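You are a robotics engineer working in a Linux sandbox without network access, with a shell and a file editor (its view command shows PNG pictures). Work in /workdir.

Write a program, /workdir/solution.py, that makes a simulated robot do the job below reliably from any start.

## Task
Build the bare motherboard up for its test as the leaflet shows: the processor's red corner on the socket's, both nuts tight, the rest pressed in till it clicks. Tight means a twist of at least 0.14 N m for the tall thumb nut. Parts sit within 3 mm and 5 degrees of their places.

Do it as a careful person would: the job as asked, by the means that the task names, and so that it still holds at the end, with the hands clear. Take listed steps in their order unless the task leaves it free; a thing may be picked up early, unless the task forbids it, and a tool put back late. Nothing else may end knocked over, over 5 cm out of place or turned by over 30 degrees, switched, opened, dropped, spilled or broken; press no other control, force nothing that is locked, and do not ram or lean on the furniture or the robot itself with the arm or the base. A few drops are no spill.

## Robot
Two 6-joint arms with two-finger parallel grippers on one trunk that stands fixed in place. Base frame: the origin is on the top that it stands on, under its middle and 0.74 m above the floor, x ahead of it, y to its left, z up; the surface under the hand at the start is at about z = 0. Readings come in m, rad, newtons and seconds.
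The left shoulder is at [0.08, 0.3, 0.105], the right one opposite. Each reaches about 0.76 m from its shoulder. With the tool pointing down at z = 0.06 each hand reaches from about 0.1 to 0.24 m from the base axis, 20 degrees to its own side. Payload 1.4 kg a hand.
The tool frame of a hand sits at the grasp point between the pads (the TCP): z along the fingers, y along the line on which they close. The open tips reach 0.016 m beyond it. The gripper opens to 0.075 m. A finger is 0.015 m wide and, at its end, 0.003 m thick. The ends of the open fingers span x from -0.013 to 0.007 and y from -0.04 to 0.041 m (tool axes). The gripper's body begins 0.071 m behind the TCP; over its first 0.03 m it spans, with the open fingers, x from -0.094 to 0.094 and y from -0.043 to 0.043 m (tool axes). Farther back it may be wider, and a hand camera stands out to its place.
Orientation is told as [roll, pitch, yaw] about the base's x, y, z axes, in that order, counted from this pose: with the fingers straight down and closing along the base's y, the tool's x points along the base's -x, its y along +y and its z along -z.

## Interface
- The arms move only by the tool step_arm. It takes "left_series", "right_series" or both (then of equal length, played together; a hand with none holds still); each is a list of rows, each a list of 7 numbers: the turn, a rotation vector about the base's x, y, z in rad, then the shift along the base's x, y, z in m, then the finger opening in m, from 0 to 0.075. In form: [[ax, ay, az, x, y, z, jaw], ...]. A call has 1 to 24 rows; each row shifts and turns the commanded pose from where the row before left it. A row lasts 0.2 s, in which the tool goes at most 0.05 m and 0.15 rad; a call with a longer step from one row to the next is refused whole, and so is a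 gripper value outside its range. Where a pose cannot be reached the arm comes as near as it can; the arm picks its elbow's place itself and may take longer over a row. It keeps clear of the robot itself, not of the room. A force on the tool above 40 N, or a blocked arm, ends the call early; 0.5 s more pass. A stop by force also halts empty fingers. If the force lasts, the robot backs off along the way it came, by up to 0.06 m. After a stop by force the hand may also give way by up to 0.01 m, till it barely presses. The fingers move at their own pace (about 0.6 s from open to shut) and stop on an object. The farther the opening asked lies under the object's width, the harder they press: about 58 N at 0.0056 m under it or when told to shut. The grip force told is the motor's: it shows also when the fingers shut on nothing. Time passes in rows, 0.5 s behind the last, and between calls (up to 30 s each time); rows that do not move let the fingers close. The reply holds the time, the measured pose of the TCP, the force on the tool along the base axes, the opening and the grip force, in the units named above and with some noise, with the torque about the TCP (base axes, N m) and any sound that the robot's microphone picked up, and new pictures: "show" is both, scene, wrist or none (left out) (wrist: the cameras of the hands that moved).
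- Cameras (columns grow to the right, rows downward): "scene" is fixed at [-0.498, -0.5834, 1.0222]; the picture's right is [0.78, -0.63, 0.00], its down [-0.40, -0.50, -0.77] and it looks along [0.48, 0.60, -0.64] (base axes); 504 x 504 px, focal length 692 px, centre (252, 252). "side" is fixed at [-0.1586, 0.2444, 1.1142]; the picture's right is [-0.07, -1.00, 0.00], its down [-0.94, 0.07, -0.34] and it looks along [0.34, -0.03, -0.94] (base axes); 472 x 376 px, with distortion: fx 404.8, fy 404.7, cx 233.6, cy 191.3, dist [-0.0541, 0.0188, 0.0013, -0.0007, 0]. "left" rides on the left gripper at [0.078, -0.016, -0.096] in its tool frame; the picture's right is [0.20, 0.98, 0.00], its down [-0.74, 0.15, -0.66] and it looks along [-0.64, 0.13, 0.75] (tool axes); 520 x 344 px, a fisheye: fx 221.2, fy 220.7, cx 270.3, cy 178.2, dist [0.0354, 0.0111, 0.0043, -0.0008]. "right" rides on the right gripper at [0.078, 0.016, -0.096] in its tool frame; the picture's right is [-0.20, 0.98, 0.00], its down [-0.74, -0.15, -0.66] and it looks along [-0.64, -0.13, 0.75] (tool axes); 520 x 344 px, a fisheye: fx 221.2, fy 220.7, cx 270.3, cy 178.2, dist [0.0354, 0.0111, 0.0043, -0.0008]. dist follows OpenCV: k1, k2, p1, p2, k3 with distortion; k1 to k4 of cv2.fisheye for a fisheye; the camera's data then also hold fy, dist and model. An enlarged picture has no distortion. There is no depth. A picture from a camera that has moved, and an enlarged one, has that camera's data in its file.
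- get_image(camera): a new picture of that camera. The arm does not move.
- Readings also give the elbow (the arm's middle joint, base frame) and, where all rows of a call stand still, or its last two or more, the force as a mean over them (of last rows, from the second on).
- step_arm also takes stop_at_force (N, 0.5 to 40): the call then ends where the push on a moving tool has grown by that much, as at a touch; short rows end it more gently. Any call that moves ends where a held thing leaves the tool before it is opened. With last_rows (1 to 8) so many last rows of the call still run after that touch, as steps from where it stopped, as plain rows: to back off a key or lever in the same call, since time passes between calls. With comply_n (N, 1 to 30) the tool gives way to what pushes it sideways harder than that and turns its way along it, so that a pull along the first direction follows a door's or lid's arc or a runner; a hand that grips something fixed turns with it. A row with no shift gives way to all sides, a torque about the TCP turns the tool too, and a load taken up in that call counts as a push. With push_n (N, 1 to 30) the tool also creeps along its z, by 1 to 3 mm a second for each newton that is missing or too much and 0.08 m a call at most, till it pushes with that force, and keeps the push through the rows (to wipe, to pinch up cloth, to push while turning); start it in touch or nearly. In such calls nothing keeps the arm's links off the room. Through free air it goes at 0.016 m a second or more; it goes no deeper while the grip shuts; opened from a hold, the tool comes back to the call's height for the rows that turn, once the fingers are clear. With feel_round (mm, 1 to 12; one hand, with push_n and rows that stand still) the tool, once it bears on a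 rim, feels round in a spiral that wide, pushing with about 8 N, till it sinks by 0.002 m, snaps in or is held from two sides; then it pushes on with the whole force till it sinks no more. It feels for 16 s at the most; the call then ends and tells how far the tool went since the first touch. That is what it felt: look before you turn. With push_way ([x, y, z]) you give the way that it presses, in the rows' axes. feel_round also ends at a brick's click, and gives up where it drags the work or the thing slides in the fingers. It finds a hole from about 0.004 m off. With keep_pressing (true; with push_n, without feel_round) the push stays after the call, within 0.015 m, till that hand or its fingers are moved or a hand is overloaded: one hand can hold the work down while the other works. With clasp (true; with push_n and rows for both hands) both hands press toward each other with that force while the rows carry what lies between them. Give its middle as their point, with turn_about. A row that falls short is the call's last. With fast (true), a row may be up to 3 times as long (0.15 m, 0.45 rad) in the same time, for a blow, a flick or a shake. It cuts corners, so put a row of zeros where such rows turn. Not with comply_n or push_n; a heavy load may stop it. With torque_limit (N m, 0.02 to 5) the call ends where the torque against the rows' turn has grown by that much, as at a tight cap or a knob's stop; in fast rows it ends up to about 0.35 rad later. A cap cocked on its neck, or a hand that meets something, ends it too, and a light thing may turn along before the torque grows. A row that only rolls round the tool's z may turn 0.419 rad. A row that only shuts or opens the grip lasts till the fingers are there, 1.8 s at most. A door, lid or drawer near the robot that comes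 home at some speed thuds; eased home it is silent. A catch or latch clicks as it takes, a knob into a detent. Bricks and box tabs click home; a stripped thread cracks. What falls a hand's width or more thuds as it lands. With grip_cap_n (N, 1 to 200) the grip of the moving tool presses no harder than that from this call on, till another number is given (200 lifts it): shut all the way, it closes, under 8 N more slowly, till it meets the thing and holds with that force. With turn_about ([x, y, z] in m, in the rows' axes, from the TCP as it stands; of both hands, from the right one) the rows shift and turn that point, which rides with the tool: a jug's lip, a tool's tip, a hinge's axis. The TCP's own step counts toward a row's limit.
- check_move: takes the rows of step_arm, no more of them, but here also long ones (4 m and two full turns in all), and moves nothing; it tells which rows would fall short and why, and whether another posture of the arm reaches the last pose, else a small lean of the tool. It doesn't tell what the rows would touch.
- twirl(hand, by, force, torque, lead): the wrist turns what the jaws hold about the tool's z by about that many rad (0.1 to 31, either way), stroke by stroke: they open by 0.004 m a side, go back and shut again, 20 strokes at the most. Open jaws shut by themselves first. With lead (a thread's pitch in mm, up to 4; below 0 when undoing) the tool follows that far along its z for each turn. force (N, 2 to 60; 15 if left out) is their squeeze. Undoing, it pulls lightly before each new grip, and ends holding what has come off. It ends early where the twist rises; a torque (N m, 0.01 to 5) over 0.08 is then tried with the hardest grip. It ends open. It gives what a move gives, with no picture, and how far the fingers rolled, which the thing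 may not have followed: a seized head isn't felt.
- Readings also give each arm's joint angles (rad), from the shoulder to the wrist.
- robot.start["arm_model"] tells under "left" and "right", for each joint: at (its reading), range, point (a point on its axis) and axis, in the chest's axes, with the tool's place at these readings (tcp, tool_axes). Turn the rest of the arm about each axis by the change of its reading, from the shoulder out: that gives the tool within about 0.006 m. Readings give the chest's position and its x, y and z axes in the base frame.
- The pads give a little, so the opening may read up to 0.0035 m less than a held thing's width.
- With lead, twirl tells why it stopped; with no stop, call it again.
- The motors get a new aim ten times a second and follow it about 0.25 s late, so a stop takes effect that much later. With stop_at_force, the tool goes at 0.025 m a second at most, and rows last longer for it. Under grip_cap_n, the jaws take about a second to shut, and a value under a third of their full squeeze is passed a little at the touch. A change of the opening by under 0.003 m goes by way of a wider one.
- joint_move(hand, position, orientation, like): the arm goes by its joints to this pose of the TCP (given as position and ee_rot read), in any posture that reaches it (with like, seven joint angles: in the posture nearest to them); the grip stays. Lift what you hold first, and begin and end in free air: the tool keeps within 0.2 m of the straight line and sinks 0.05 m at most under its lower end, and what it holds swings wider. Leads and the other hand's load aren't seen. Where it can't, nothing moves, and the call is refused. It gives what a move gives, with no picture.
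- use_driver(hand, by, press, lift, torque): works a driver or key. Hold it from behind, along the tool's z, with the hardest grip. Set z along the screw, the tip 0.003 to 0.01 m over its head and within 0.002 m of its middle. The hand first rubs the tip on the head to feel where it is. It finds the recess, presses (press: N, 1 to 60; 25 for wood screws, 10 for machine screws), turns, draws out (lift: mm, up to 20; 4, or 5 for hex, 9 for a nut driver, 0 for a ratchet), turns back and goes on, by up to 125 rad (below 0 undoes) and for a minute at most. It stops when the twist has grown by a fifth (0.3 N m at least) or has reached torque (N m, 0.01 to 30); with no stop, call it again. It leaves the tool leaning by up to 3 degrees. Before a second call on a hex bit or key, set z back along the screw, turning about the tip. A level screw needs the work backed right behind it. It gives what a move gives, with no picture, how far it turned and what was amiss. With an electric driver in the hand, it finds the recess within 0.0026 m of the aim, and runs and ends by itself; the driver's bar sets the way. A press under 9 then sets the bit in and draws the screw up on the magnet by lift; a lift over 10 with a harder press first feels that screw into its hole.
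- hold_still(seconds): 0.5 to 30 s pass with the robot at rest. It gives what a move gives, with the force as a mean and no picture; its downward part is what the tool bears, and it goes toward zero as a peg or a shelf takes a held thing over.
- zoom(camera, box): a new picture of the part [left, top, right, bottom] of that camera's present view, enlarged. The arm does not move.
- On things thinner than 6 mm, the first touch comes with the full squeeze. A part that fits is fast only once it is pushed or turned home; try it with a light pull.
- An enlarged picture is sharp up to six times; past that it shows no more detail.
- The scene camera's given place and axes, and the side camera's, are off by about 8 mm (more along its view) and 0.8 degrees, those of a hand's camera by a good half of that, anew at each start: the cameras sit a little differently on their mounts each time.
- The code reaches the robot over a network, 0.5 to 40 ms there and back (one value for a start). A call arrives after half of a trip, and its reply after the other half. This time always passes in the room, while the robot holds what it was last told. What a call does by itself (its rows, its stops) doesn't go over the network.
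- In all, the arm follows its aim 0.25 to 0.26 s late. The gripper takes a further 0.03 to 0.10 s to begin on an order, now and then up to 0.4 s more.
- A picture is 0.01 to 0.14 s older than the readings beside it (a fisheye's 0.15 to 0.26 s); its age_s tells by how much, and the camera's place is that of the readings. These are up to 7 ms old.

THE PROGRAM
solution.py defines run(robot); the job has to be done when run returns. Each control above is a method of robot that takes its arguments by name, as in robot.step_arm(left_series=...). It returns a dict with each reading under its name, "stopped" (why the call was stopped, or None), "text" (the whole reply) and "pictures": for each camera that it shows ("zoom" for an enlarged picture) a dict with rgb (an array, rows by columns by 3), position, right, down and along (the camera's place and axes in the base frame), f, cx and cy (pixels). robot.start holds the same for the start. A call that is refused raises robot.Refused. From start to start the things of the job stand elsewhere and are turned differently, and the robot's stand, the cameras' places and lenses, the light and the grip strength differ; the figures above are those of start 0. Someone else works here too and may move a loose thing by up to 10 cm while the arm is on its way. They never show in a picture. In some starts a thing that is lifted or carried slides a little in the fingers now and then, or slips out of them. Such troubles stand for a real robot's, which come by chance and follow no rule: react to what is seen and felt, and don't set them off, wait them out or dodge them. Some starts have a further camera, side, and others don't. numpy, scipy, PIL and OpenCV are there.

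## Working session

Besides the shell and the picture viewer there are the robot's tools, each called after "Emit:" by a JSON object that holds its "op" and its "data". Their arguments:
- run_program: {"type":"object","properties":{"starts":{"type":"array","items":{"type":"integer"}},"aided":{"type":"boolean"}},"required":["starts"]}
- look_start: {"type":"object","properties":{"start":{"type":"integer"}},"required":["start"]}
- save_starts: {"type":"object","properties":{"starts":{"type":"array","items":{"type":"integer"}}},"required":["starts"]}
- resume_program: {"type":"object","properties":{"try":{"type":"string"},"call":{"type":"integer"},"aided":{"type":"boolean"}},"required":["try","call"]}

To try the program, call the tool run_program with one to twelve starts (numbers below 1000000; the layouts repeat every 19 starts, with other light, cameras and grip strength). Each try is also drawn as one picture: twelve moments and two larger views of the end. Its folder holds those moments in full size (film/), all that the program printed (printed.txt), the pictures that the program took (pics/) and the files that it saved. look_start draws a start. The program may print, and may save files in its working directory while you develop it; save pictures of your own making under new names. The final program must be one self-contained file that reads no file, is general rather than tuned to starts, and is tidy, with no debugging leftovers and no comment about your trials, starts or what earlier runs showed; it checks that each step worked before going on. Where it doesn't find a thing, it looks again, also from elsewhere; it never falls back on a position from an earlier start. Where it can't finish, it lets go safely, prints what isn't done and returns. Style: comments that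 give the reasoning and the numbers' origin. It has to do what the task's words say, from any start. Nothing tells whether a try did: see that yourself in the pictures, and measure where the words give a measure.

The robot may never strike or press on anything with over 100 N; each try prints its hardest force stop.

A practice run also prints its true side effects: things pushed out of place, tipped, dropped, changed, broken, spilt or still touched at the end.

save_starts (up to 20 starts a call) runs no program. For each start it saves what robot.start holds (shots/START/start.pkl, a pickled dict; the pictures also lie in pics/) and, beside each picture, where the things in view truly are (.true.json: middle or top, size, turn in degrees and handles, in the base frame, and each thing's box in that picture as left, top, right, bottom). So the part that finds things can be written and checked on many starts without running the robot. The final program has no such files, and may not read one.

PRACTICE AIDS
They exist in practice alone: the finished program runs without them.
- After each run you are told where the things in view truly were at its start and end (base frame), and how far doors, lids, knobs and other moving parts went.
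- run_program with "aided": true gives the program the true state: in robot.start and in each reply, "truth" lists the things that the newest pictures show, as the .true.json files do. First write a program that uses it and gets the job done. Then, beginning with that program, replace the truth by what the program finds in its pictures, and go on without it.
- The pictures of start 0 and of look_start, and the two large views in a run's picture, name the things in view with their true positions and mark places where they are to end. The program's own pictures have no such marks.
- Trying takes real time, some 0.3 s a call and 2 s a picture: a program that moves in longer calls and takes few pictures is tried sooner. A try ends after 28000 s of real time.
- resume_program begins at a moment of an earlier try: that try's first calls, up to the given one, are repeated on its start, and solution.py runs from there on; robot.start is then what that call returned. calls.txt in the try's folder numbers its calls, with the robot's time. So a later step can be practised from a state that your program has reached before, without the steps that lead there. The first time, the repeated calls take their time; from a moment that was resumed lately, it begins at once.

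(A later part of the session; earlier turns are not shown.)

```bash
cd /workdir/src; cat e_hand.py f_parts.py g_calibration.py
```

```text
from d_station import *
from functools import cached_property, lru_cache


# ---------------------------------------------------------------------------------------------
# The robot's own bulk, from the task's figures and from pictures of one hand taken by the other.
# A moving arm is a set of balls; what it must keep clear of are solids.
# ---------------------------------------------------------------------------------------------

WIDEST = 75 * MM
TIP = 16 * MM
PAD = pose(0.7 * TIP * Z)  # about the middle of what the pads cover of a part
# Cuts through a shut finger: z, back x, front x, inner y, outer y (tool axes, mm).
FINGER = np.array([(16, -6.3, 6.5, -0.16, 2.84), (-12.2, -30, 7.6, 0.58, 7.14),
                   (-43.3, -51, 8.8, 2.6, 19.1)])
PALM = Shape(box(-94, 9, -50, 50, -85, -44, 'other'), 50)
WRIST = Shape(rod(-44, 0, 62, -200, -85, 'other') + box(-20, 80, -18, 18, -120, -100, 'other')
              + box(74, 102, -28, 28, -120, -90, 'other'), 50)
LINK = Shape(rod(0, 0, 96, -45, 290, 'other'), 50)
MOTOR = Shape(rod(0, 0, 80, -38, 100, 'other'), 50)
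FOOT = Shape(rod(0, 0, 84, -103, -45, 'other') + rod(0, 0, 124, -45, 40, 'other')
             + block(0, 0, 80, 208, -105, -102, 'other'), 50)
MAST = Shape(rod(0, 0, 100, 0, 40, 'other') + rod(0, 0, 84, 40, 85, 'other')
             + [Solid([(x + a, b, z) for x, z in ((0, 85), (-110, 400)) for a in (-25, 25) for b in (-25, 25)],
                      'other')], 50)


@lru_cache(None)
def finger_shape(opening_mm):
    solids = [Solid([(x, way * (opening_mm / 2 + y), z) for z, back, front, inner, outer in cuts
                     for x in (back, front) for y in (inner, outer)], 'black', fillet=0.7)
              for way in (1, -1) for cuts in (FINGER[:2], FINGER[1:])]
    return Shape(solids, 0.5)


def hand_bodies(tool, opening):
    return [(finger_shape(round(2 * opening / MM) / 2), tool), (PALM, tool), (WRIST, tool)]


def hand_ball_table():
    """Rows of x, y, z, radius, and the share of the opening by which the ball moves along y."""
    balls, z = [], 14.6
    while z > -50:
        front, inner, outer = (np.interp(-z, -FINGER[:, 0], FINGER[:, k]) for k in (2, 3, 4))
        back = np.interp(-z, (-16, 3, 19, 31, 39, 44), (-6, -20, -33, -47, -66, -94))
        radius = (outer - inner) / 2
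        for x in np.linspace(back + radius, front - radius, 5):
            balls += [(x, way * (inner + radius), z, radius, way / 2) for way in (1, -1)]
        z -= 1.7 * radius
    balls += [(x, y, -72, 16, 0) for x in (-79, -56, -32, -8) for y in (-28, 0, 28)]
    balls += [(x, 0, -110, 14, 0) for x in (5, 30, 55)] + [(88, y, -105, 17, 0) for y in (-14, 14)]
    balls += [(-44, 0, z, 32, 0) for z in (-105, -135, -165)]
    return np.array(balls) * [MM, MM, MM, MM, 1]


def along_arm(*places):
    """Points along the arm, as mixes of the six points of its skeleton."""
    return np.maximum(1 - np.abs(np.subtract.outer(places, range(6))), 0)


HAND_BALLS = hand_ball_table()
HAND_RADII = HAND_BALLS[:, 3]
OUTER_BALLS = [0, 1, -5, -4]  # the fingertips and the camera, which may meet their own arm
LINK_BALLS = along_arm(0.55, 0.8, 1, 2, 2.25, 2.5, 2.75, 3, 4, 4.5)
LINK_RADIUS = 42 * MM
# The robot keeps clear of itself by coarser shapes. These balls foretell most of what it refuses.
GUARD_HAND = np.array([(x, y, -58, 26) for x in (-71, -8) for y in (-39, 39)]
                      + [(75, 0, -105, 25), (-44, 0, -140, 34), (0, 0, -5, 20)]) * MM
GUARD_MAST = np.array([(0, 0, 15, 45), (0, 0, 60, 38)]
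                      + [(-9 - 10 * k, 0, 100 + 30 * k, 27) for k in range(8)]) * MM
GUARD_LINKS = along_arm(0, 0.2, 0.4, 0.6, 0.8, 1, 2, 2.25, 2.5)


def guard_gap(linkage, q):
    """How far the hand is from where the robot would stop it: at its own arm, its foot or the mast."""
    tool, joints = linkage.skeleton(q)
    hand = apply(tool, GUARD_HAND[:, :3])[..., None, :]
    stand = np.r_[GUARD_MAST, [[*(linkage.foot - 0.05 * Z), 0.05]]]
    gaps = np.concatenate([norm(hand - (GUARD_LINKS @ joints)[..., None, :, :]) - LINK_RADIUS,
                           norm(hand - stand[:, :3]) - stand[:, 3]], -1)
    return (gaps.min(-1) - GUARD_HAND[:, 3]).min(-1)


def hand_centres(tool, opening):
    spread_out = np.asarray(opening)[..., None, None] * HAND_BALLS[:, 4:] * Y
    return apply(tool, HAND_BALLS[:, :3] + spread_out)
from e_hand import *


# ---------------------------------------------------------------------------------------------
# The parts, measured from close pictures. A part's origin is the middle of what goes into its
# socket, at the bottom; its axes are the world's once it sits as the leaflet shows.
# ---------------------------------------------------------------------------------------------

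def pinch(axis, low, high, depths, cost=0.0, spins=1):
    """Grips on two opposite faces of a box (mm): from all round the closing axis, at its middle
    and near its ends, with the fingertips each of these depths in. A round part has several spins.

    Each grip is a tool pose in the part's axes, a width and a cost, which grows as the pads cover
    less of the faces."""
    middle, half = (np.add(high, low) / 2) * MM, (np.subtract(high, low) / 2) * MM
    length = np.eye(3)[np.argmax(half * (1 - axis))]
    ends = (0, 1, -1) if half @ length > 20 * MM else (0,)
    pad = np.array(list(itertools.product(np.arange(-6, 7), [0], np.arange(0.25, 16, 0.5)))) * MM
    for angle, end, depth in itertools.product(np.arange(24) * 15 * DEG, ends, depths):
        way = rot(axis * angle) @ length
        aim = end * length * (half @ length - 9 * MM)
        entry = np.min((half + aim * np.sign(way)) / np.maximum(np.abs(way), 1e-9))
        place = aim + way * (depth * MM - entry - TIP)
        for y in (axis, -axis):
            tool = pose(place, np.c_[np.cross(y, way), y, way])
            area = 0.5 * (np.abs(apply(tool, pad)) < half).all(1).sum()
            if area > 8 and end * (way @ length) < 0.8:
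                for spin in np.arange(spins) * np.pi / spins:
                    yield (turned(Z * spin) @ shifted(tool, middle), 2 * half @ axis,
                           cost + 4 / np.sqrt(area))


class Kind:
    """A sort of part. `turns` is how many turns about z leave it looking the same, `entry` how far
    above its seat (mm) it first meets its socket or studs, `drop` how far above it may be let go,
    `stands` whether it stands firmly on the table and `clicks` whether it latches in its seat.
    `holders` are its places on the mat."""

    def __init__(self, name, solids, pinches, seats, entry, turns=2, drop=0, stands=False, clicks=True,
                 holders=()):
        self.name, self.shape, self.pinches = name, Shape(solids, 0.6), pinches
        self.seats, self.entry, self.drop = pose(np.array(seats) * MM), entry * MM, drop * MM
        self.stands, self.clicks = stands, clicks
        self.turns = turned(np.outer(np.arange(turns) * 2 * np.pi / turns, Z))
        self.holders = np.array(holders) * MM

    @cached_property
    def grips(self):
        """Tool poses, widths and costs of the grips in which only the pads touch the part."""
        tools, widths, costs = map(np.array, zip(*itertools.chain(*self.pinches)))
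        part = [(self.shape, np.eye(4))]
        # Opened by 2 mm a side, all of the hand should be that far from the part.
        gap = clearance(hand_centres(tools, widths + 4 * MM), HAND_RADII, part, 2 * MM) / MM
        lever = norm(np.cross((tools @ PAD)[:, :3, 3] - self.shape.middle, tools[:, :3, 1]))
        costs = costs + lever / 0.1 + 0.5 * (2 - gap)
        return tools[gap > 0.5], widths[gap > 0.5], costs[gap > 0.5]


def heat_sink(length, width, height, fins, colour):
    solids = block(0, 0, length, width, 0, 4, colour)
    for k, y in enumerate(np.linspace(0.55 - width / 2, width / 2 - 0.55, fins)):
        solids += block(0, y, length, 1.1, 4, height, colour, share=0.15 if 0 < k < fins - 1 else 1)
    return solids


def socket_frame():
    solids = rim(0, 0, 45.3, 45.3, 6.55, 6.5, 9, 'red')
    for way in (1, -1):
        solids += box(-26, 26, 22.65 * way, 52 * way, 0, 9, 'red')
        solids += box(22.65 * way, 26 * way, -22.65, 22.65, 0, 9, 'red')
        solids += rod(0, 44 * way, 4.8, -0.05, 9.05, 'black')
    return solids


def card(tongue, left, right, top, colour):
    return (block(0, 0, tongue, 3, 0, 8, 'gold') + box(left, right, -0.8, 0.8, 8, top, colour)
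            + box(right, right + 1, -8, 8, 8, top + 4, 'metal'))


def both_ways(half_x, half_y, z0, z1, depths, costs=(0, 0)):
    return [pinch(axis, (-half_x, -half_y, z0), (half_x, half_y, z1), depths, cost)
            for axis, cost in zip((X, Y), costs)]


LONG_SINK = Kind('long heat sink', heat_sink(14, 56, 22, 19, 'purple'),
                 both_ways(7, 28, 0, 22, (7, 13), (0, 0.5))
                 + [pinch(Z, (-7, -28, 0), (7, 28, 22), (10,), 0.3)],
                 [(55, -40, 32.4)], entry=3, stands=True)
SQUARE_SINK = Kind('square heat sink', heat_sink(32, 32, 17, 11, 'gold'),
                   both_ways(16, 16, 0, 17, (6, 11)) + [pinch(Z, (-16, -16, 0), (16, 16, 17), (6, 11))],
                   [(-68, 86, 32.4)], entry=3, stands=True)
PROCESSOR = Kind('processor',
                 block(0, 0, 38, 38, 0, 2.3, 'green') + block(0, 0, 29.7, 29.7, 2.3, 6, 'metal')
                 + prism([(-14.6, 14.6), (-14.6, 5.6), (-5.6, 14.6)], 6, 6.1, 'red'),
                 both_ways(14.85, 14.85, 2.3, 6, (3.1,)) + both_ways(14.85, 14.85, 2.3, 6, (1.5,), (4, 4))
                 + both_ways(19, 19, 0, 2.3, (1.8, 4), (1, 1)),
                 [(6, -40, 35)], entry=2.1, turns=1, stands=True, clicks=False,
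                 holders=[(-115, -178, 24)])
FRAME = Kind('socket frame', socket_frame(),
             [pinch(X, (-26, -52, 0), (26, 52, 9), (4.5, 7.5))]
             + [pinch(Z, (-19, y, 0), (19, y + 28, 9), (10,)) for y in (-52, 24)],
             [(6, -40, 31.2)], entry=24.3, drop=5, stands=True, clicks=False, holders=[(-47, -268, 18.5)])
COOLER = Kind('cooler',
              block(0, 0, 30, 30, 0, 3, 'metal') + block(0, 0, 16, 104, 3, 6.1, 'metal')
              + block(0, 0, 50.3, 50, 6.1, 27.9, 'metal') + rim(0, 0, 53.4, 53.4, 1.4, 23.9, 32, 'black')
              + rod(0, 44, 5, 2.95, 6.15, 'black') + rod(0, -44, 5, 2.95, 6.15, 'black'),
              both_ways(26.7, 26.7, 23.9, 32, (9,)),
              [(6, -40, 40.6)], entry=12, stands=True, clicks=False, holders=[(30, -268, 12)])
NUT = Kind('thumb nut',
           rod(0, 0, 9.3, 0, 26.1, 'gold') + rod(0, 0, 18.1, 26.1, 37, 'gold')
           + rod(0, 0, 4.6, -0.05, 37.05, 'black'),
           [pinch(X, (-9, -2, 26.1), (9, 2, 37), (9,), spins=6),
            pinch(X, (-4.6, -2, 0), (4.6, 2, 20), (6, 10), 0.2, spins=6)],
           [(6, 4, 50.5), (6, -84, 50.5)],  # where its thread begins to bear
           entry=5, turns=12, clicks=False)
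FAN = Kind('fan',
           prism([(a * x, b * y) for a in (1, -1) for b in (1, -1)
                  for x, y in ((25, 22), (24.6, 23.5), (23.5, 24.6), (22, 25))], 0, 15, 'black')
           + rod(0, 0, 47.2, 14, 15.05, 'black') + rod(0, 0, 14.8, 14, 15.1, 'white', share=0),
           both_ways(25, 25, 0, 15, (5.5, 9)), [(6, -40, 68.5)], entry=4, turns=4, stands=True)
MEMORY = Kind('memory stick',
              block(0, 0, 1.6, 133, 0, 8.5, 'green') + block(0, 0, 5.2, 133, 8.5, 34, 'metal')
              + box(-2.65, 2.65, -60.3, -8.4, 14.5, 27.3, 'red')
              + box(-2.5, 2.5, -66, -47.3, 33, 34.05, 'red'),
              [pinch(X, (-2.6, -50, 8.5), (2.6, 50, 34), (9, 15)),
               pinch(Z, (-2.6, -50, 0), (2.6, 50, 34), (4.6,), 1)],
              [(-52, -40, 32.8), (-75, -40, 32.8)], entry=6.2, turns=1,
              holders=[(97, -245, 14), (139, -245, 14)])
BOOT_STICK = Kind('boot stick',
                  block(0, 0, 4.6, 12, 0, 11.5, 'metal') + block(0, 0, 7.9, 17, 11.5, 44, 'gold', fillet=1.5),
                  both_ways(4, 8.5, 26, 44, (6.5, 12), (0, 0.1)) + both_ways(4, 8.5, 11.5, 24, (6.5,)),
                  [(-22, 36, 32)], entry=7, holders=[(115.3, 172.3, 13)])
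BUTTON = Kind('start button',
              block(0, 0, 5, 8, 0, 11.6, 'black') + block(0, 0, 15, 15, 11.6, 23.6, 'white', fillet=1)
              + rod(0, 0, 10, 23.6, 26, 'red'),
              both_ways(7.5, 7.5, 11.6, 23.6, (6, 10)) + both_ways(2.5, 4, 0, 9, (7,), (0.3, 0.5)),
              [(-18, 101, 32)], entry=7)
BUZZER = Kind('buzzer',
              block(0, 0, 2.7, 10, 0, 13.9, 'black') + rod(0, 0, 13, 13.9, 24, 'black')
              + rod(0, 0, 2.5, 23, 24.05, 'metal'),
              [pinch(X, (-6.5, -2, 13.9), (6.5, 2, 24), (6, 9), spins=6),
               pinch(X, (-1.35, -5, 0), (1.35, 5, 10), (6, 9), 0.2),
               pinch(Y, (-1.35, -5, 0), (1.35, 5, 10), (5, 9), 0.4)],
              [(-78, 50, 32)], entry=7)
GRAPHICS_CARD = Kind('graphics card',
                     card(84, -52.2, 80.2, 63.7, 'red') + box(-42, 50, 0.8, 11.5, 13.9, 59.4, 'black')
                     + box(62, 80.2, 0.8, 6, 23.5, 51.7, 'blue')
                     + sum((block(x, -1.3, 12.3, 1, 35.4, 47.8, 'black') for x in (-38, -18, 26, 46)), []),
                     [pinch(Y, (-42, -0.8, 13.9), (50, 11.5, 59.4), (9,)),
                      pinch(Z, (-42, 0.8, 13.9), (50, 11.5, 59.4), (8.5,)),
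                      pinch(Z, (-42, -1.5, 0), (42, 1.5, 63.7), (5, 9), 0.2),
                      pinch(Z, (76, -8, 8), (81.2, 8, 67.7), (7, 12), 0.2)],
                     [(12, 62, 34)], entry=8, turns=1)
NETWORK_CARD = Kind('network card',
                    card(21, -30, 46, 52, 'green') + box(-16, 0, 0.8, 2.5, 23.8, 38, 'black')
                    + box(6, 18, 0.8, 4.1, 21.8, 36, 'black') + box(28, 46, 0.8, 7.1, 19.8, 36, 'metal'),
                    [pinch(Y, (-30, -0.8, 38), (42, 0.8, 52), (8, 11.5)),
                     pinch(Y, (-30, -0.8, 8), (-12, 0.8, 36), (10,)),
                     pinch(Z, (-30, -1.5, 8), (-13, 1.5, 52), (3, 6), 0.2),
                     pinch(Z, (-10, -1.5, 0), (10, 1.5, 52), (4, 7), 0.2),
                     pinch(Z, (14, -1.5, 8), (42, 1.5, 52), (4, 6.5), 0.2),
                     pinch(Z, (42, -8, 8), (47, 8, 56), (7, 12), 0.2),
                     pinch(X, (28, 0.8, 19.8), (47, 7.1, 36), (5,), 0.5)],
                    [(46, 100, 34)], entry=8, turns=1)

# The leaflet's steps 2 to 10, in their order.
KINDS = [LONG_SINK, SQUARE_SINK, PROCESSOR, FRAME, COOLER, NUT, FAN, MEMORY, BOOT_STICK, BUTTON,
         BUZZER, GRAPHICS_CARD, NETWORK_CARD]
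from f_parts import *


# ---------------------------------------------------------------------------------------------
# Where a hand truly is
# ---------------------------------------------------------------------------------------------

class Calibration:
    """Turns an arm's read posture into the true pose of its tool in the world.

    The unknowns are the arm's mount, the hand's mount and, for each joint, an offset, a scale, the
    sag under the arm's weight and the play. They are fitted to every pose that a picture of the
    board has given so far."""

    # What to expect of each unknown, and give or take how much (rad, m, rad per N m): the task's
    # figures for the mounts and offsets, the rest from comparing readings with pictures.
    EXPECTED = np.r_[0, -0.018, np.zeros(22), [0, 0.0012, 0.0008, 0.007, 0.007, 0.007], [0.002] * 6]
    SPREAD = np.r_[[0.005, 0.006, 0.04], [0.03, 0.03, 0.003], [0.005] * 3, [0.001] * 3,
                   [0.01, 0.01, 0.01, 0.035, 0.035, 0.05], [0.002] * 6,
                   [1e-4, 0.0007, 0.0012, 0.003, 0.004, 0.004], [0.0005] + [0.001] * 5]
    # Rough masses (kg) of upper arm, forearm, the two wrist links and the hand.
    MASSES = (1.2, 1.0, 0.47, 0.4, 0.6)

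    def __init__(self, linkage, eye):
        self.linkage, self.eye = linkage, eye
        self.told_base = np.eye(4)
        self.values = self.EXPECTED
        self.covariance = np.diag(self.SPREAD ** 2)
        self.sights = []

    def base(self, values=None):
        values = self.values if values is None else values
        foot = pose(self.linkage.foot)
        return self.told_base @ nudged(foot, values[..., :6]) @ inv(foot)

    def hand(self, values=None):
        return nudged(np.eye(4), (self.values if values is None else values)[..., 6:12])

    def joint_errors(self, q, came=0.0, values=None):
        """True less read angles. `came` is the way the yaw joint, which bears no weight, last went."""
        values = self.values if values is None else values
        tool, points, axes = self.linkage.chain(q)
        centres = [(points[..., k, :] + points[..., k + 1, :]) / 2 for k in (1, 2, 3, 4)]
        centres.append(apply(tool, np.array([-0.035, 0, -0.09])))
        load = np.zeros_like(q)
        for k, (mass, centre) in enumerate(zip(self.MASSES, centres)):
            moment = np.cross(centre[..., None, :] - points, -9.81 * mass * Z)
            load[..., :k + 2] += dot(moment, axes)[..., :k + 2]
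        play = np.tanh(load / 0.1)
        play[..., 0] = -came
        terms = np.stack([np.ones_like(q), q, load, play], -2)
        return (terms * values[..., 12:].reshape(values.shape[:-1] + (4, 6))).sum(-2)

    def tool(self, q, came=0.0, values=None):
        true = q + self.joint_errors(q, came, values)
        return self.base(values) @ self.linkage.tool(true) @ self.hand(values)

    def camera(self, q, came=0.0, values=None):
        return self.tool(q, came, values) @ self.eye

    def posture(self, tool):
        """The read posture that truly puts the tool at this pose, and its room."""
        true, exists = self.linkage.solve(inv(self.base()) @ tool @ inv(self.hand()))
        q = true - self.joint_errors(true)
        return q, np.where(exists, np.minimum(self.linkage.room(true), self.linkage.room(q)), -1.0)

    def varied(self):
        """The values, then the values with each one changed a little."""
        return self.values + 1e-6 * np.eye(len(self.values) + 1, len(self.values), -1)

    def camera_covariance(self, q, came):
        cameras = self.camera(q, came, self.varied())
        slopes = step_between(cameras[0], cameras[1:]) / 1e-6
        return slopes.T @ self.covariance @ slopes

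    def learn(self):
        """Least squares over all sights; one that disagrees with the rest loses its weight."""
        q, came, cameras, whiten = map(np.array, zip(*self.sights))
        for _ in range(3):
            misses = step_between(cameras, self.camera(q, came, self.varied()[:, None]))
            misses = np.einsum('nij,vnj->vni', whiten, misses)
            slopes = (misses[1:] - misses[0]) / 1e-6
            pull = (self.values - self.EXPECTED) / self.SPREAD ** 2
            weights = np.ones(misses.shape[1])
            for _ in range(4):
                weighted = (slopes * weights[:, None]).reshape(len(pull), -1)
                normal = weighted @ slopes.reshape(len(pull), -1).T + np.diag(self.SPREAD ** -2.0)
                self.covariance = np.linalg.inv(normal)
                change = -self.covariance @ (weighted @ misses[0].ravel() + pull)
                left = misses[0] + np.einsum('v,vni->ni', change, slopes)
                weights = 1 / (1 + dot(left, left) / 20)
            self.values = self.values + change
            if np.abs(change).max() < 0.002:
                break
```

```bash
cd /workdir/src; cat j_arm.py
```

```text
from i_search import *


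# ---------------------------------------------------------------------------------------------
# Moving an arm and looking with its camera
# ---------------------------------------------------------------------------------------------

class Trouble(Exception):
    """A step did not work. What was in hand is made safe, and the step is begun anew."""


class Arm:
    """An arm of the bench.

    `aim` and `read` are its commanded and read tool poses in the base frame, `tool` the true one
    in the world. `load` is the thing in its fingers and `hold` that thing's pose in the tool as
    last measured; `grasp` is that pose and `width` the opening as they were when the fingers shut."""

    # Drawn back and high, out of the way of the cameras and of the other arm.
    RESTING = np.array([0, -0.45, 1.5, 1.35, 0, 0])
    # About how far (m) a radian of each joint moves the farthest part of the hand.
    LEVERS = np.array([0.45, 0.45, 0.35, 0.25, 0.2, 0.14])
    # The joints' stiffness (N m per rad), from the torques read while pressing.
    STIFFNESS = np.array([80, 80, 80, 10, 10, 10])
    # What the calibration leaves unexplained, at the tool.
    WOBBLE = spread(0.0015, 0.35 * MM)
    # The joints that move the hand across the arm's plane, and those that move it within.
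    GROUPS = np.array([(1, 0, 0, 0, 1, 1), (0, 1, 1, 1, 0, 0)])

    def __init__(self, bench, side):
        start = bench.robot.start
        self.bench, self.side, self.lens = bench, side, start['pictures'][side]
        self.linkage = Linkage(start['arm_model'][side], np.array(start['chest position']))
        eye = inv(read_pose(start, side)) @ camera_pose(self.lens)
        self.calibration = Calibration(self.linkage, eye)
        self.first_q = self.linkage.solve(read_pose(start, side))[0]
        self.q, self.came = self.first_q, 0.0
        self.note(start)
        self.aim, self.jaw = self.read, self.opening
        self.load = self.hold = self.grasp = self.width = None

    def note(self, reply):
        self.read, self.opening = read_pose(reply, self.side), reply[self.side + '_opening']
        self.twist = reply[self.side + '_torque'][2]
        q = self.linkage.solve(self.read)[0]
        self.came = np.clip(self.came + (q[0] - self.q[0]) / 0.003, -1, 1)
        self.q, self.tool = q, self.calibration.tool(q, self.came)

    def skeleton(self, q):
        """The linkage's skeleton as it truly is in the world."""
        tool, joints = self.linkage.skeleton(q + self.calibration.joint_errors(q))
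        base = self.calibration.base()
        return base @ tool @ self.calibration.hand(), apply(base, joints)

    def bodies(self, q):
        """The arm as something that is in the way: its links, then fingers, palm and wrist."""
        tool, joints = self.skeleton(q)
        links = [(shape, pose(joints[k], facing(joints[k + 1] - joints[k])))
                 for k, shape in ((0, LINK), (2, LINK), (4, MOTOR))]
        return links + hand_bodies(tool, self.opening)

    def clearance(self, q, opening, bodies, most=10 * MM, loaded=False):
        """The least distance of the arm in these postures from the bodies and from itself."""
        tool, joints = self.skeleton(q)
        centres, radii, outer = hand_centres(tool, opening), HAND_RADII, np.mod(OUTER_BALLS, len(HAND_RADII))
        if loaded and self.load:
            points = self.load.shape.edge_points[:150]
            centres = np.concatenate([centres, apply(tool @ self.hold, points)], -2)
            radii, outer = np.r_[radii, np.zeros(len(points))], np.r_[outer, len(radii) + np.arange(30)]
        links = LINK_BALLS @ joints
        own = norm(centres[..., outer, None, :] - links[..., None, :7, :]).min(-1) - radii[outer]
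        others = clearance(np.concatenate([centres, links], -2), np.r_[radii, [LINK_RADIUS] * len(LINK_BALLS)],
                           bodies, most)
        return np.minimum(own.min(-1) - LINK_RADIUS, others)

    def rows(self, aims):
        """The rows that lead through these aims, with the fingers told to be at `jaw`."""
        aims = np.array([self.aim, *aims])
        aims[:, :3, 3] = aims[:, :3, 3].round(4)  # as the robot does; else its roundings would add up
        return {self.side + '_series': [[*map(float, step), float(np.clip(self.jaw, 0, WIDEST))]
                                        for step in step_between(aims[:-1], aims[1:])]}

    def play(self, aims, **options):
        for first in range(0, len(aims), 24):
            some = aims[first:first + 24]
            reply = self.bench.call('step_arm', **self.rows(some), **options)
            # After a stop or a row that fell short, the next rows count from where the hand got to.
            self.aim = self.read if reply['stopped'] or 'out of reach' in reply['text'] else some[-1]
            if reply['stopped']:
                raise Trouble(reply['stopped'])

    def aims_through(self, postures):
        """Aims along straight joint moves, in steps a tenth short of the limits of a row."""
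        aims = []
        for start, end in zip([self.linkage.solve(self.aim)[0], *postures], postures):
            for count in itertools.count(1):
                tools = self.linkage.tool(np.linspace(start, end, count + 1))
                shift, turn = gap_between(tools[:-1], tools[1:])
                if shift.max() < 0.045 and turn.max() < 0.135:
                    break
            # A short last row lets the lagging arm catch up before it turns a corner.
            aims += [*tools[1:-1], self.linkage.tool(end + (start - end) * 0.2 / count), tools[-1]]
        return np.array(aims)

    def allows(self, postures):
        """Whether the robot would let the arm go this way. It is asked only where that is in doubt."""
        aims = self.aims_through(postures)
        if guard_gap(self.linkage, self.linkage.solve(aims)[0]).min() > 40 * MM:
            return True
        try:
            reply = self.bench.robot.check_move(**self.rows(aims[::-1 - len(aims) // 24][::-1]))
        except self.bench.robot.Refused:
            return False
        return 'fall short' not in reply['text']

    def slide(self, aim, pace=15 * MM, rest=0):
        """Moves the aim along a straight line at this pace a row, and rests there for some rows."""
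        step = step_between(self.aim, aim)
        count = int(max(norm(step[3:]) / pace, norm(step[:3]) / 0.1)) + 1
        self.play([*nudged(self.aim, np.outer(np.arange(count) + 1, step / count))] + [aim] * rest)

    def route(self, goal, margin, guard):
        """Postures that lead to the goal by this margin clear of everything and with this guard gap,
        or with less near tight ends.

        Two trees of straight moves grow from the ends, toward random postures, till they meet."""
        bodies, ends = self.bench.bodies(self) + self.bench.unseen, np.array([self.q, goal])
        opening = self.opening if self.load else max(self.opening, self.jaw)

        def freedom(q):
            return np.c_[self.clearance(q, opening, bodies, margin, True) / margin, guard_gap(self.linkage, q) / guard]

        tight = freedom(ends) - 1 * MM / margin

        def advance(a, b):
            q = np.linspace(a, b, int(np.abs(a - b) @ self.LEVERS / margin) + 2)
            away = norm((q[:, None] - ends) * self.LEVERS)[..., None]
            wanted = np.minimum((tight + 0.1 * away / margin).min(1), 1)
            for first in range(0, len(q), 12):
                free = (freedom(q[first:first + 12]) >= wanted[first:first + 12]).all(1)
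                if not free.all():
                    return q[max(first + np.argmin(free) - 2, 0)]
            return b

        if advance(self.q, goal) is goal:
            return [goal]
        random, trees = self.bench.random, [[[self.q]], [[goal]]]
        for tree in trees:
            lifted, room = self.calibration.posture(shifted(self.calibration.tool(tree[0][0]), 0.05 * Z))
            tree += [tree[0] + [advance(tree[0][0], lifted)]] if room > 0.02 else []
        for wild in np.linspace(0.2, 1.2, 100):
            via = self.q + random.uniform(-0.1, 1.1) * (goal - self.q)
            via[1:5] += random.uniform(0.1, 2.5 * wild) * (self.RESTING - via)[1:5] / (1 + wild)
            via = np.clip(via + random.normal(size=6) * 0.3 * wild ** 2,
                          self.linkage.low + 0.1, self.linkage.high - 0.1)
            for tree in trees:
                nearest = min(tree, key=lambda path: norm((path[-1] - via) * self.LEVERS) * random.uniform(1, 2))
                tree.append(nearest + [advance(nearest[-1], via)])
            if all(tree[-1][-1] is via for tree in trees):
                path, short = trees[0][-1] + trees[1][-1][-2::-1], [0]
                while short[-1] < len(path) - 1:
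                    short.append(next(k for k in range(len(path) - 1, 0, -1)
                                      if k == short[-1] + 1 or advance(path[short[-1]], path[k]) is path[k]))
                return [path[k] for k in short[1:]]
        return None

    def way_to(self, goal):
        """The widest route that the robot allows, or else one that it will follow as near as it can."""
        ways = []
        for margin, guard in ((15, 25), (15, 45), (7, 25), (7, 45), (4, 15)):
            way = self.route(goal, margin * MM, guard * MM)
            if way and self.allows(way):
                return way
            ways += [way] if way else []
        self.bench.log('NO ALLOWED WAY', len(ways), self.q * 1e3, goal * 1e3)
        if not ways:
            raise Trouble('the %s arm finds no free way' % self.side)
        return ways[0]

    def travel(self, goal):
        """Goes to a posture by a free way. Friction leaves a joint up to 0.03 rad short."""
        for allowed in (0.03, 0.05, 0.05):
            if np.abs(goal - self.q).max() > allowed:
                self.play(self.aims_through(self.way_to(goal)))
                # Rows only add to the commanded pose, so what is known of it is kept true by where
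                # the hand comes to rest in free air.
                share = 1.0 if np.abs(goal - self.q).max() > 0.05 else 0.12
                self.aim = nudged(self.aim, share * step_between(self.aim, self.read))
        if np.abs(goal - self.q).max() > 0.1:
            raise Trouble('the %s arm did not get where it was sent' % self.side)

    def park(self):
        self.travel(self.RESTING)

    def posture(self, tool):
        q, room = self.calibration.posture(tool)
        if room < -0.05:
            raise Trouble('out of the %s arm\'s reach' % self.side)
        return q

    def glide(self, tool, pace=15 * MM):
        """A straight move to a near pose."""
        self.slide(self.linkage.tool(self.posture(tool)), pace)

    def shift(self, by, pace=15 * MM):
        """Moves the aim as it stands, corrections and all, along a vector of the world."""
        here, there = self.linkage.tool(self.calibration.posture(shifted(self.tool, np.outer((0, 1), by)))[0])
        self.slide(nudged(self.aim, step_between(here, there)), pace)

    def settle(self, tool, sideways, upright, angle, point=TIP * Z):
        """Glides to a pose and corrects till a point of the tool is that near (mm). Tells if it is.

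        The joints stick and slip by some thousandths of a radian, so each correction is a new
        throw: joints that are about right are left alone, and the demands ease a little each time."""
        def miss(at):
            off = (apply(at, point) - apply(tool, point)) / MM
            return np.max([norm(off[..., :2]) / sideways, np.abs(off[..., 2]) / upright,
                           gap_between(at, tool)[1] / angle], 0)

        self.glide(tool, 8 * MM)
        wanted = aimed = self.posture(tool)
        for tries in range(20):
            if miss(self.tool) < 1 + tries / 10:
                return True
            errors = (wanted - self.calibration.posture(self.tool)[0]) * self.GROUPS
            shares = miss(self.calibration.tool(wanted - errors))
            aimed = aimed + errors[shares >= min(0.6, shares.max())].sum(0)
            if norm((aimed - wanted) * self.LEVERS) > 12 * MM:
                break
            self.slide(self.linkage.tool(aimed))
        self.bench.log('UNSETTLED', tries, step_between(tool, self.tool) / MM)
        self.glide(tool)
        return False

    def leaning(self, tool, point, force):
        """The aim with which a point of the tool, held at this pose, presses with this force alone.

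        The wrist is far softer than the rest, so an aim that is merely too deep would tip the hand."""
        q = self.posture(tool)
        read, points, axes = self.linkage.chain(q)
        torques = force @ np.cross(axes, apply(read, point) - points).T
        return self.linkage.tool(q + torques / self.STIFFNESS)

    def set_jaw(self, jaw, **options):
        self.jaw = jaw
        self.play([self.aim] * 2, **options)

    def view(self, points, *sought):
        """An enlarged picture that takes in these points."""
        self.bench.wait()
        camera = self.tool @ self.calibration.eye
        local = apply(inv(camera), points)
        flat = np.clip(local[:, :2] / np.maximum(local[:, 2:], 0.01), -1.1, 1.1)
        corners = np.array(list(itertools.product(*zip(flat.min(0), flat.max(0)))))
        angle = np.arctan(norm(corners))[:, None]
        bent = unit(corners) * angle * (1 + self.lens['dist'][0] * angle ** 2) * self.lens['f']
        # The enlarged picture spans the box's corners, so the innermost of them bound the box.
        left, top, right, bottom = bent[:2, 0].max(), bent[::2, 1].max(), bent[2:, 0].min(), bent[1::2, 1].min()
        picture = self.bench.zoom(self.side, np.array([left, top]), np.array([right, bottom]))
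        doubt = (self.calibration.camera_covariance(self.q, self.came)
                 + carried(self.WOBBLE, camera[:3, 3] - self.tool[:3, 3]))
        blockers = self.bench.bodies(self, *sought) + self.bodies(self.q)[:1] + hand_bodies(self.tool, self.opening)[:2]
        if self.load and self.load not in sought:
            blockers.append((self.load.shape, self.load.pose))
        return View(picture, camera, doubt, blockers)

    def viewpoint(self, points, distance, earlier=(), sought=(), slope=55 * DEG):
        """The best posture from which to see these points, and its cost.

        Best is near to the present posture, about that far off, unlike the earlier eyes, and at
        about that slope: from straight above, flat faces glare."""
        random, count, target = self.bench.random, 4000, points.mean(0)
        out = target - apply(self.bench.base, self.linkage.foot)
        angles = random.normal(size=(3, count, 1)) * [[[0.5]], [[0.4]], [[1.3]]]
        turns = (rot(Z * np.arctan2(out[1], out[0])) @ rot(Y * (angles[0] - 0.25)) @ rot(X * angles[1])
                 @ rot(Z * angles[2]) @ np.diag([-1.0, 1, -1]))
        # The camera sees past its own fingertips from 0.25 rad above its axis on.
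        rays = unit(random.uniform((-0.3, -0.65, 1), (0.3, -0.4, 1), (count, 3)))
        far = np.exp(random.uniform(-0.4, 1.1, count) * random.random(count))
        ahead = apply(self.calibration.eye, rays * (distance * far)[:, None])
        tools = pose(target - np.einsum('nij,nj->ni', turns, ahead), turns)
        q, room = self.calibration.posture(tools)
        eyes = apply(tools, self.calibration.eye[:3, 3])
        ways = unit(eyes - target)
        costs = (1.5 * norm((q - self.q) * self.LEVERS) + 2 * np.abs(np.log(far))
                 + 4 * (np.arcsin(ways[:, 2]) - slope) ** 2)
        costs[(room < 0.1) | (guard_gap(self.linkage, q) < 35 * MM)] = np.inf
        for eye in earlier:
            costs += 2 * np.exp(-(norm(ways - unit(eye - target)) / 0.5) ** 2)
        best = np.argsort(costs)[:min(np.isfinite(costs).sum(), 150)]
        bodies = self.bench.bodies(self) + self.bench.unseen
        gaps = self.clearance(q[best], max(self.opening, self.jaw), bodies, 20 * MM, True)
        best = best[gaps >= 20 * MM][:20]
        if not len(best):
            return None, np.inf
        blockers = self.bench.bodies(self, *sought)
        costs = costs[best] + [4 * hidden(points, eye, blockers).mean() for eye in eyes[best]]
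        return q[best[np.argmin(costs)]], costs.min()

    def learn_from(self, view):
        """Improves the calibration by an anchored view. Gives the board's pose as the arm then has it."""
        doubt = view.doubt + carried(self.WOBBLE, view.eye - self.tool[:3, 3])
        self.calibration.sights.append((self.q, self.came, view.camera, whitener(doubt)))
        self.calibration.learn()
        self.tool = self.calibration.tool(self.q, self.came)
        return self.tool @ self.calibration.eye @ inv(view.camera)

    def find_fingers(self):
        """Sets the camera's place on the hand by a look at the fingers, wide and nearly shut."""
        eye = self.calibration.eye
        views = []
        for jaw in (WIDEST, 20 * MM):
            self.set_jaw(jaw)
            shape = hand_bodies(self.tool, self.opening)[0][0]
            view = self.view(apply(self.tool, around(shape.corners[shape.corners[:, 2] > -0.02], 10 * MM)))
            view.camera, view.blockers = eye, [(PALM, np.eye(4))]
            views.append((view, shape))
        frame, doubt = np.eye(4), carried(spread(0.003, 5 * MM), -eye[:3, 3])
        for view, shape in views:
            frame, doubt, quality = fit_edges(view, shape, frame, 2 * doubt, 300)
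        if quality > 0.4:
            self.calibration.eye = inv(frame) @ eye
        return quality > 0.4
```

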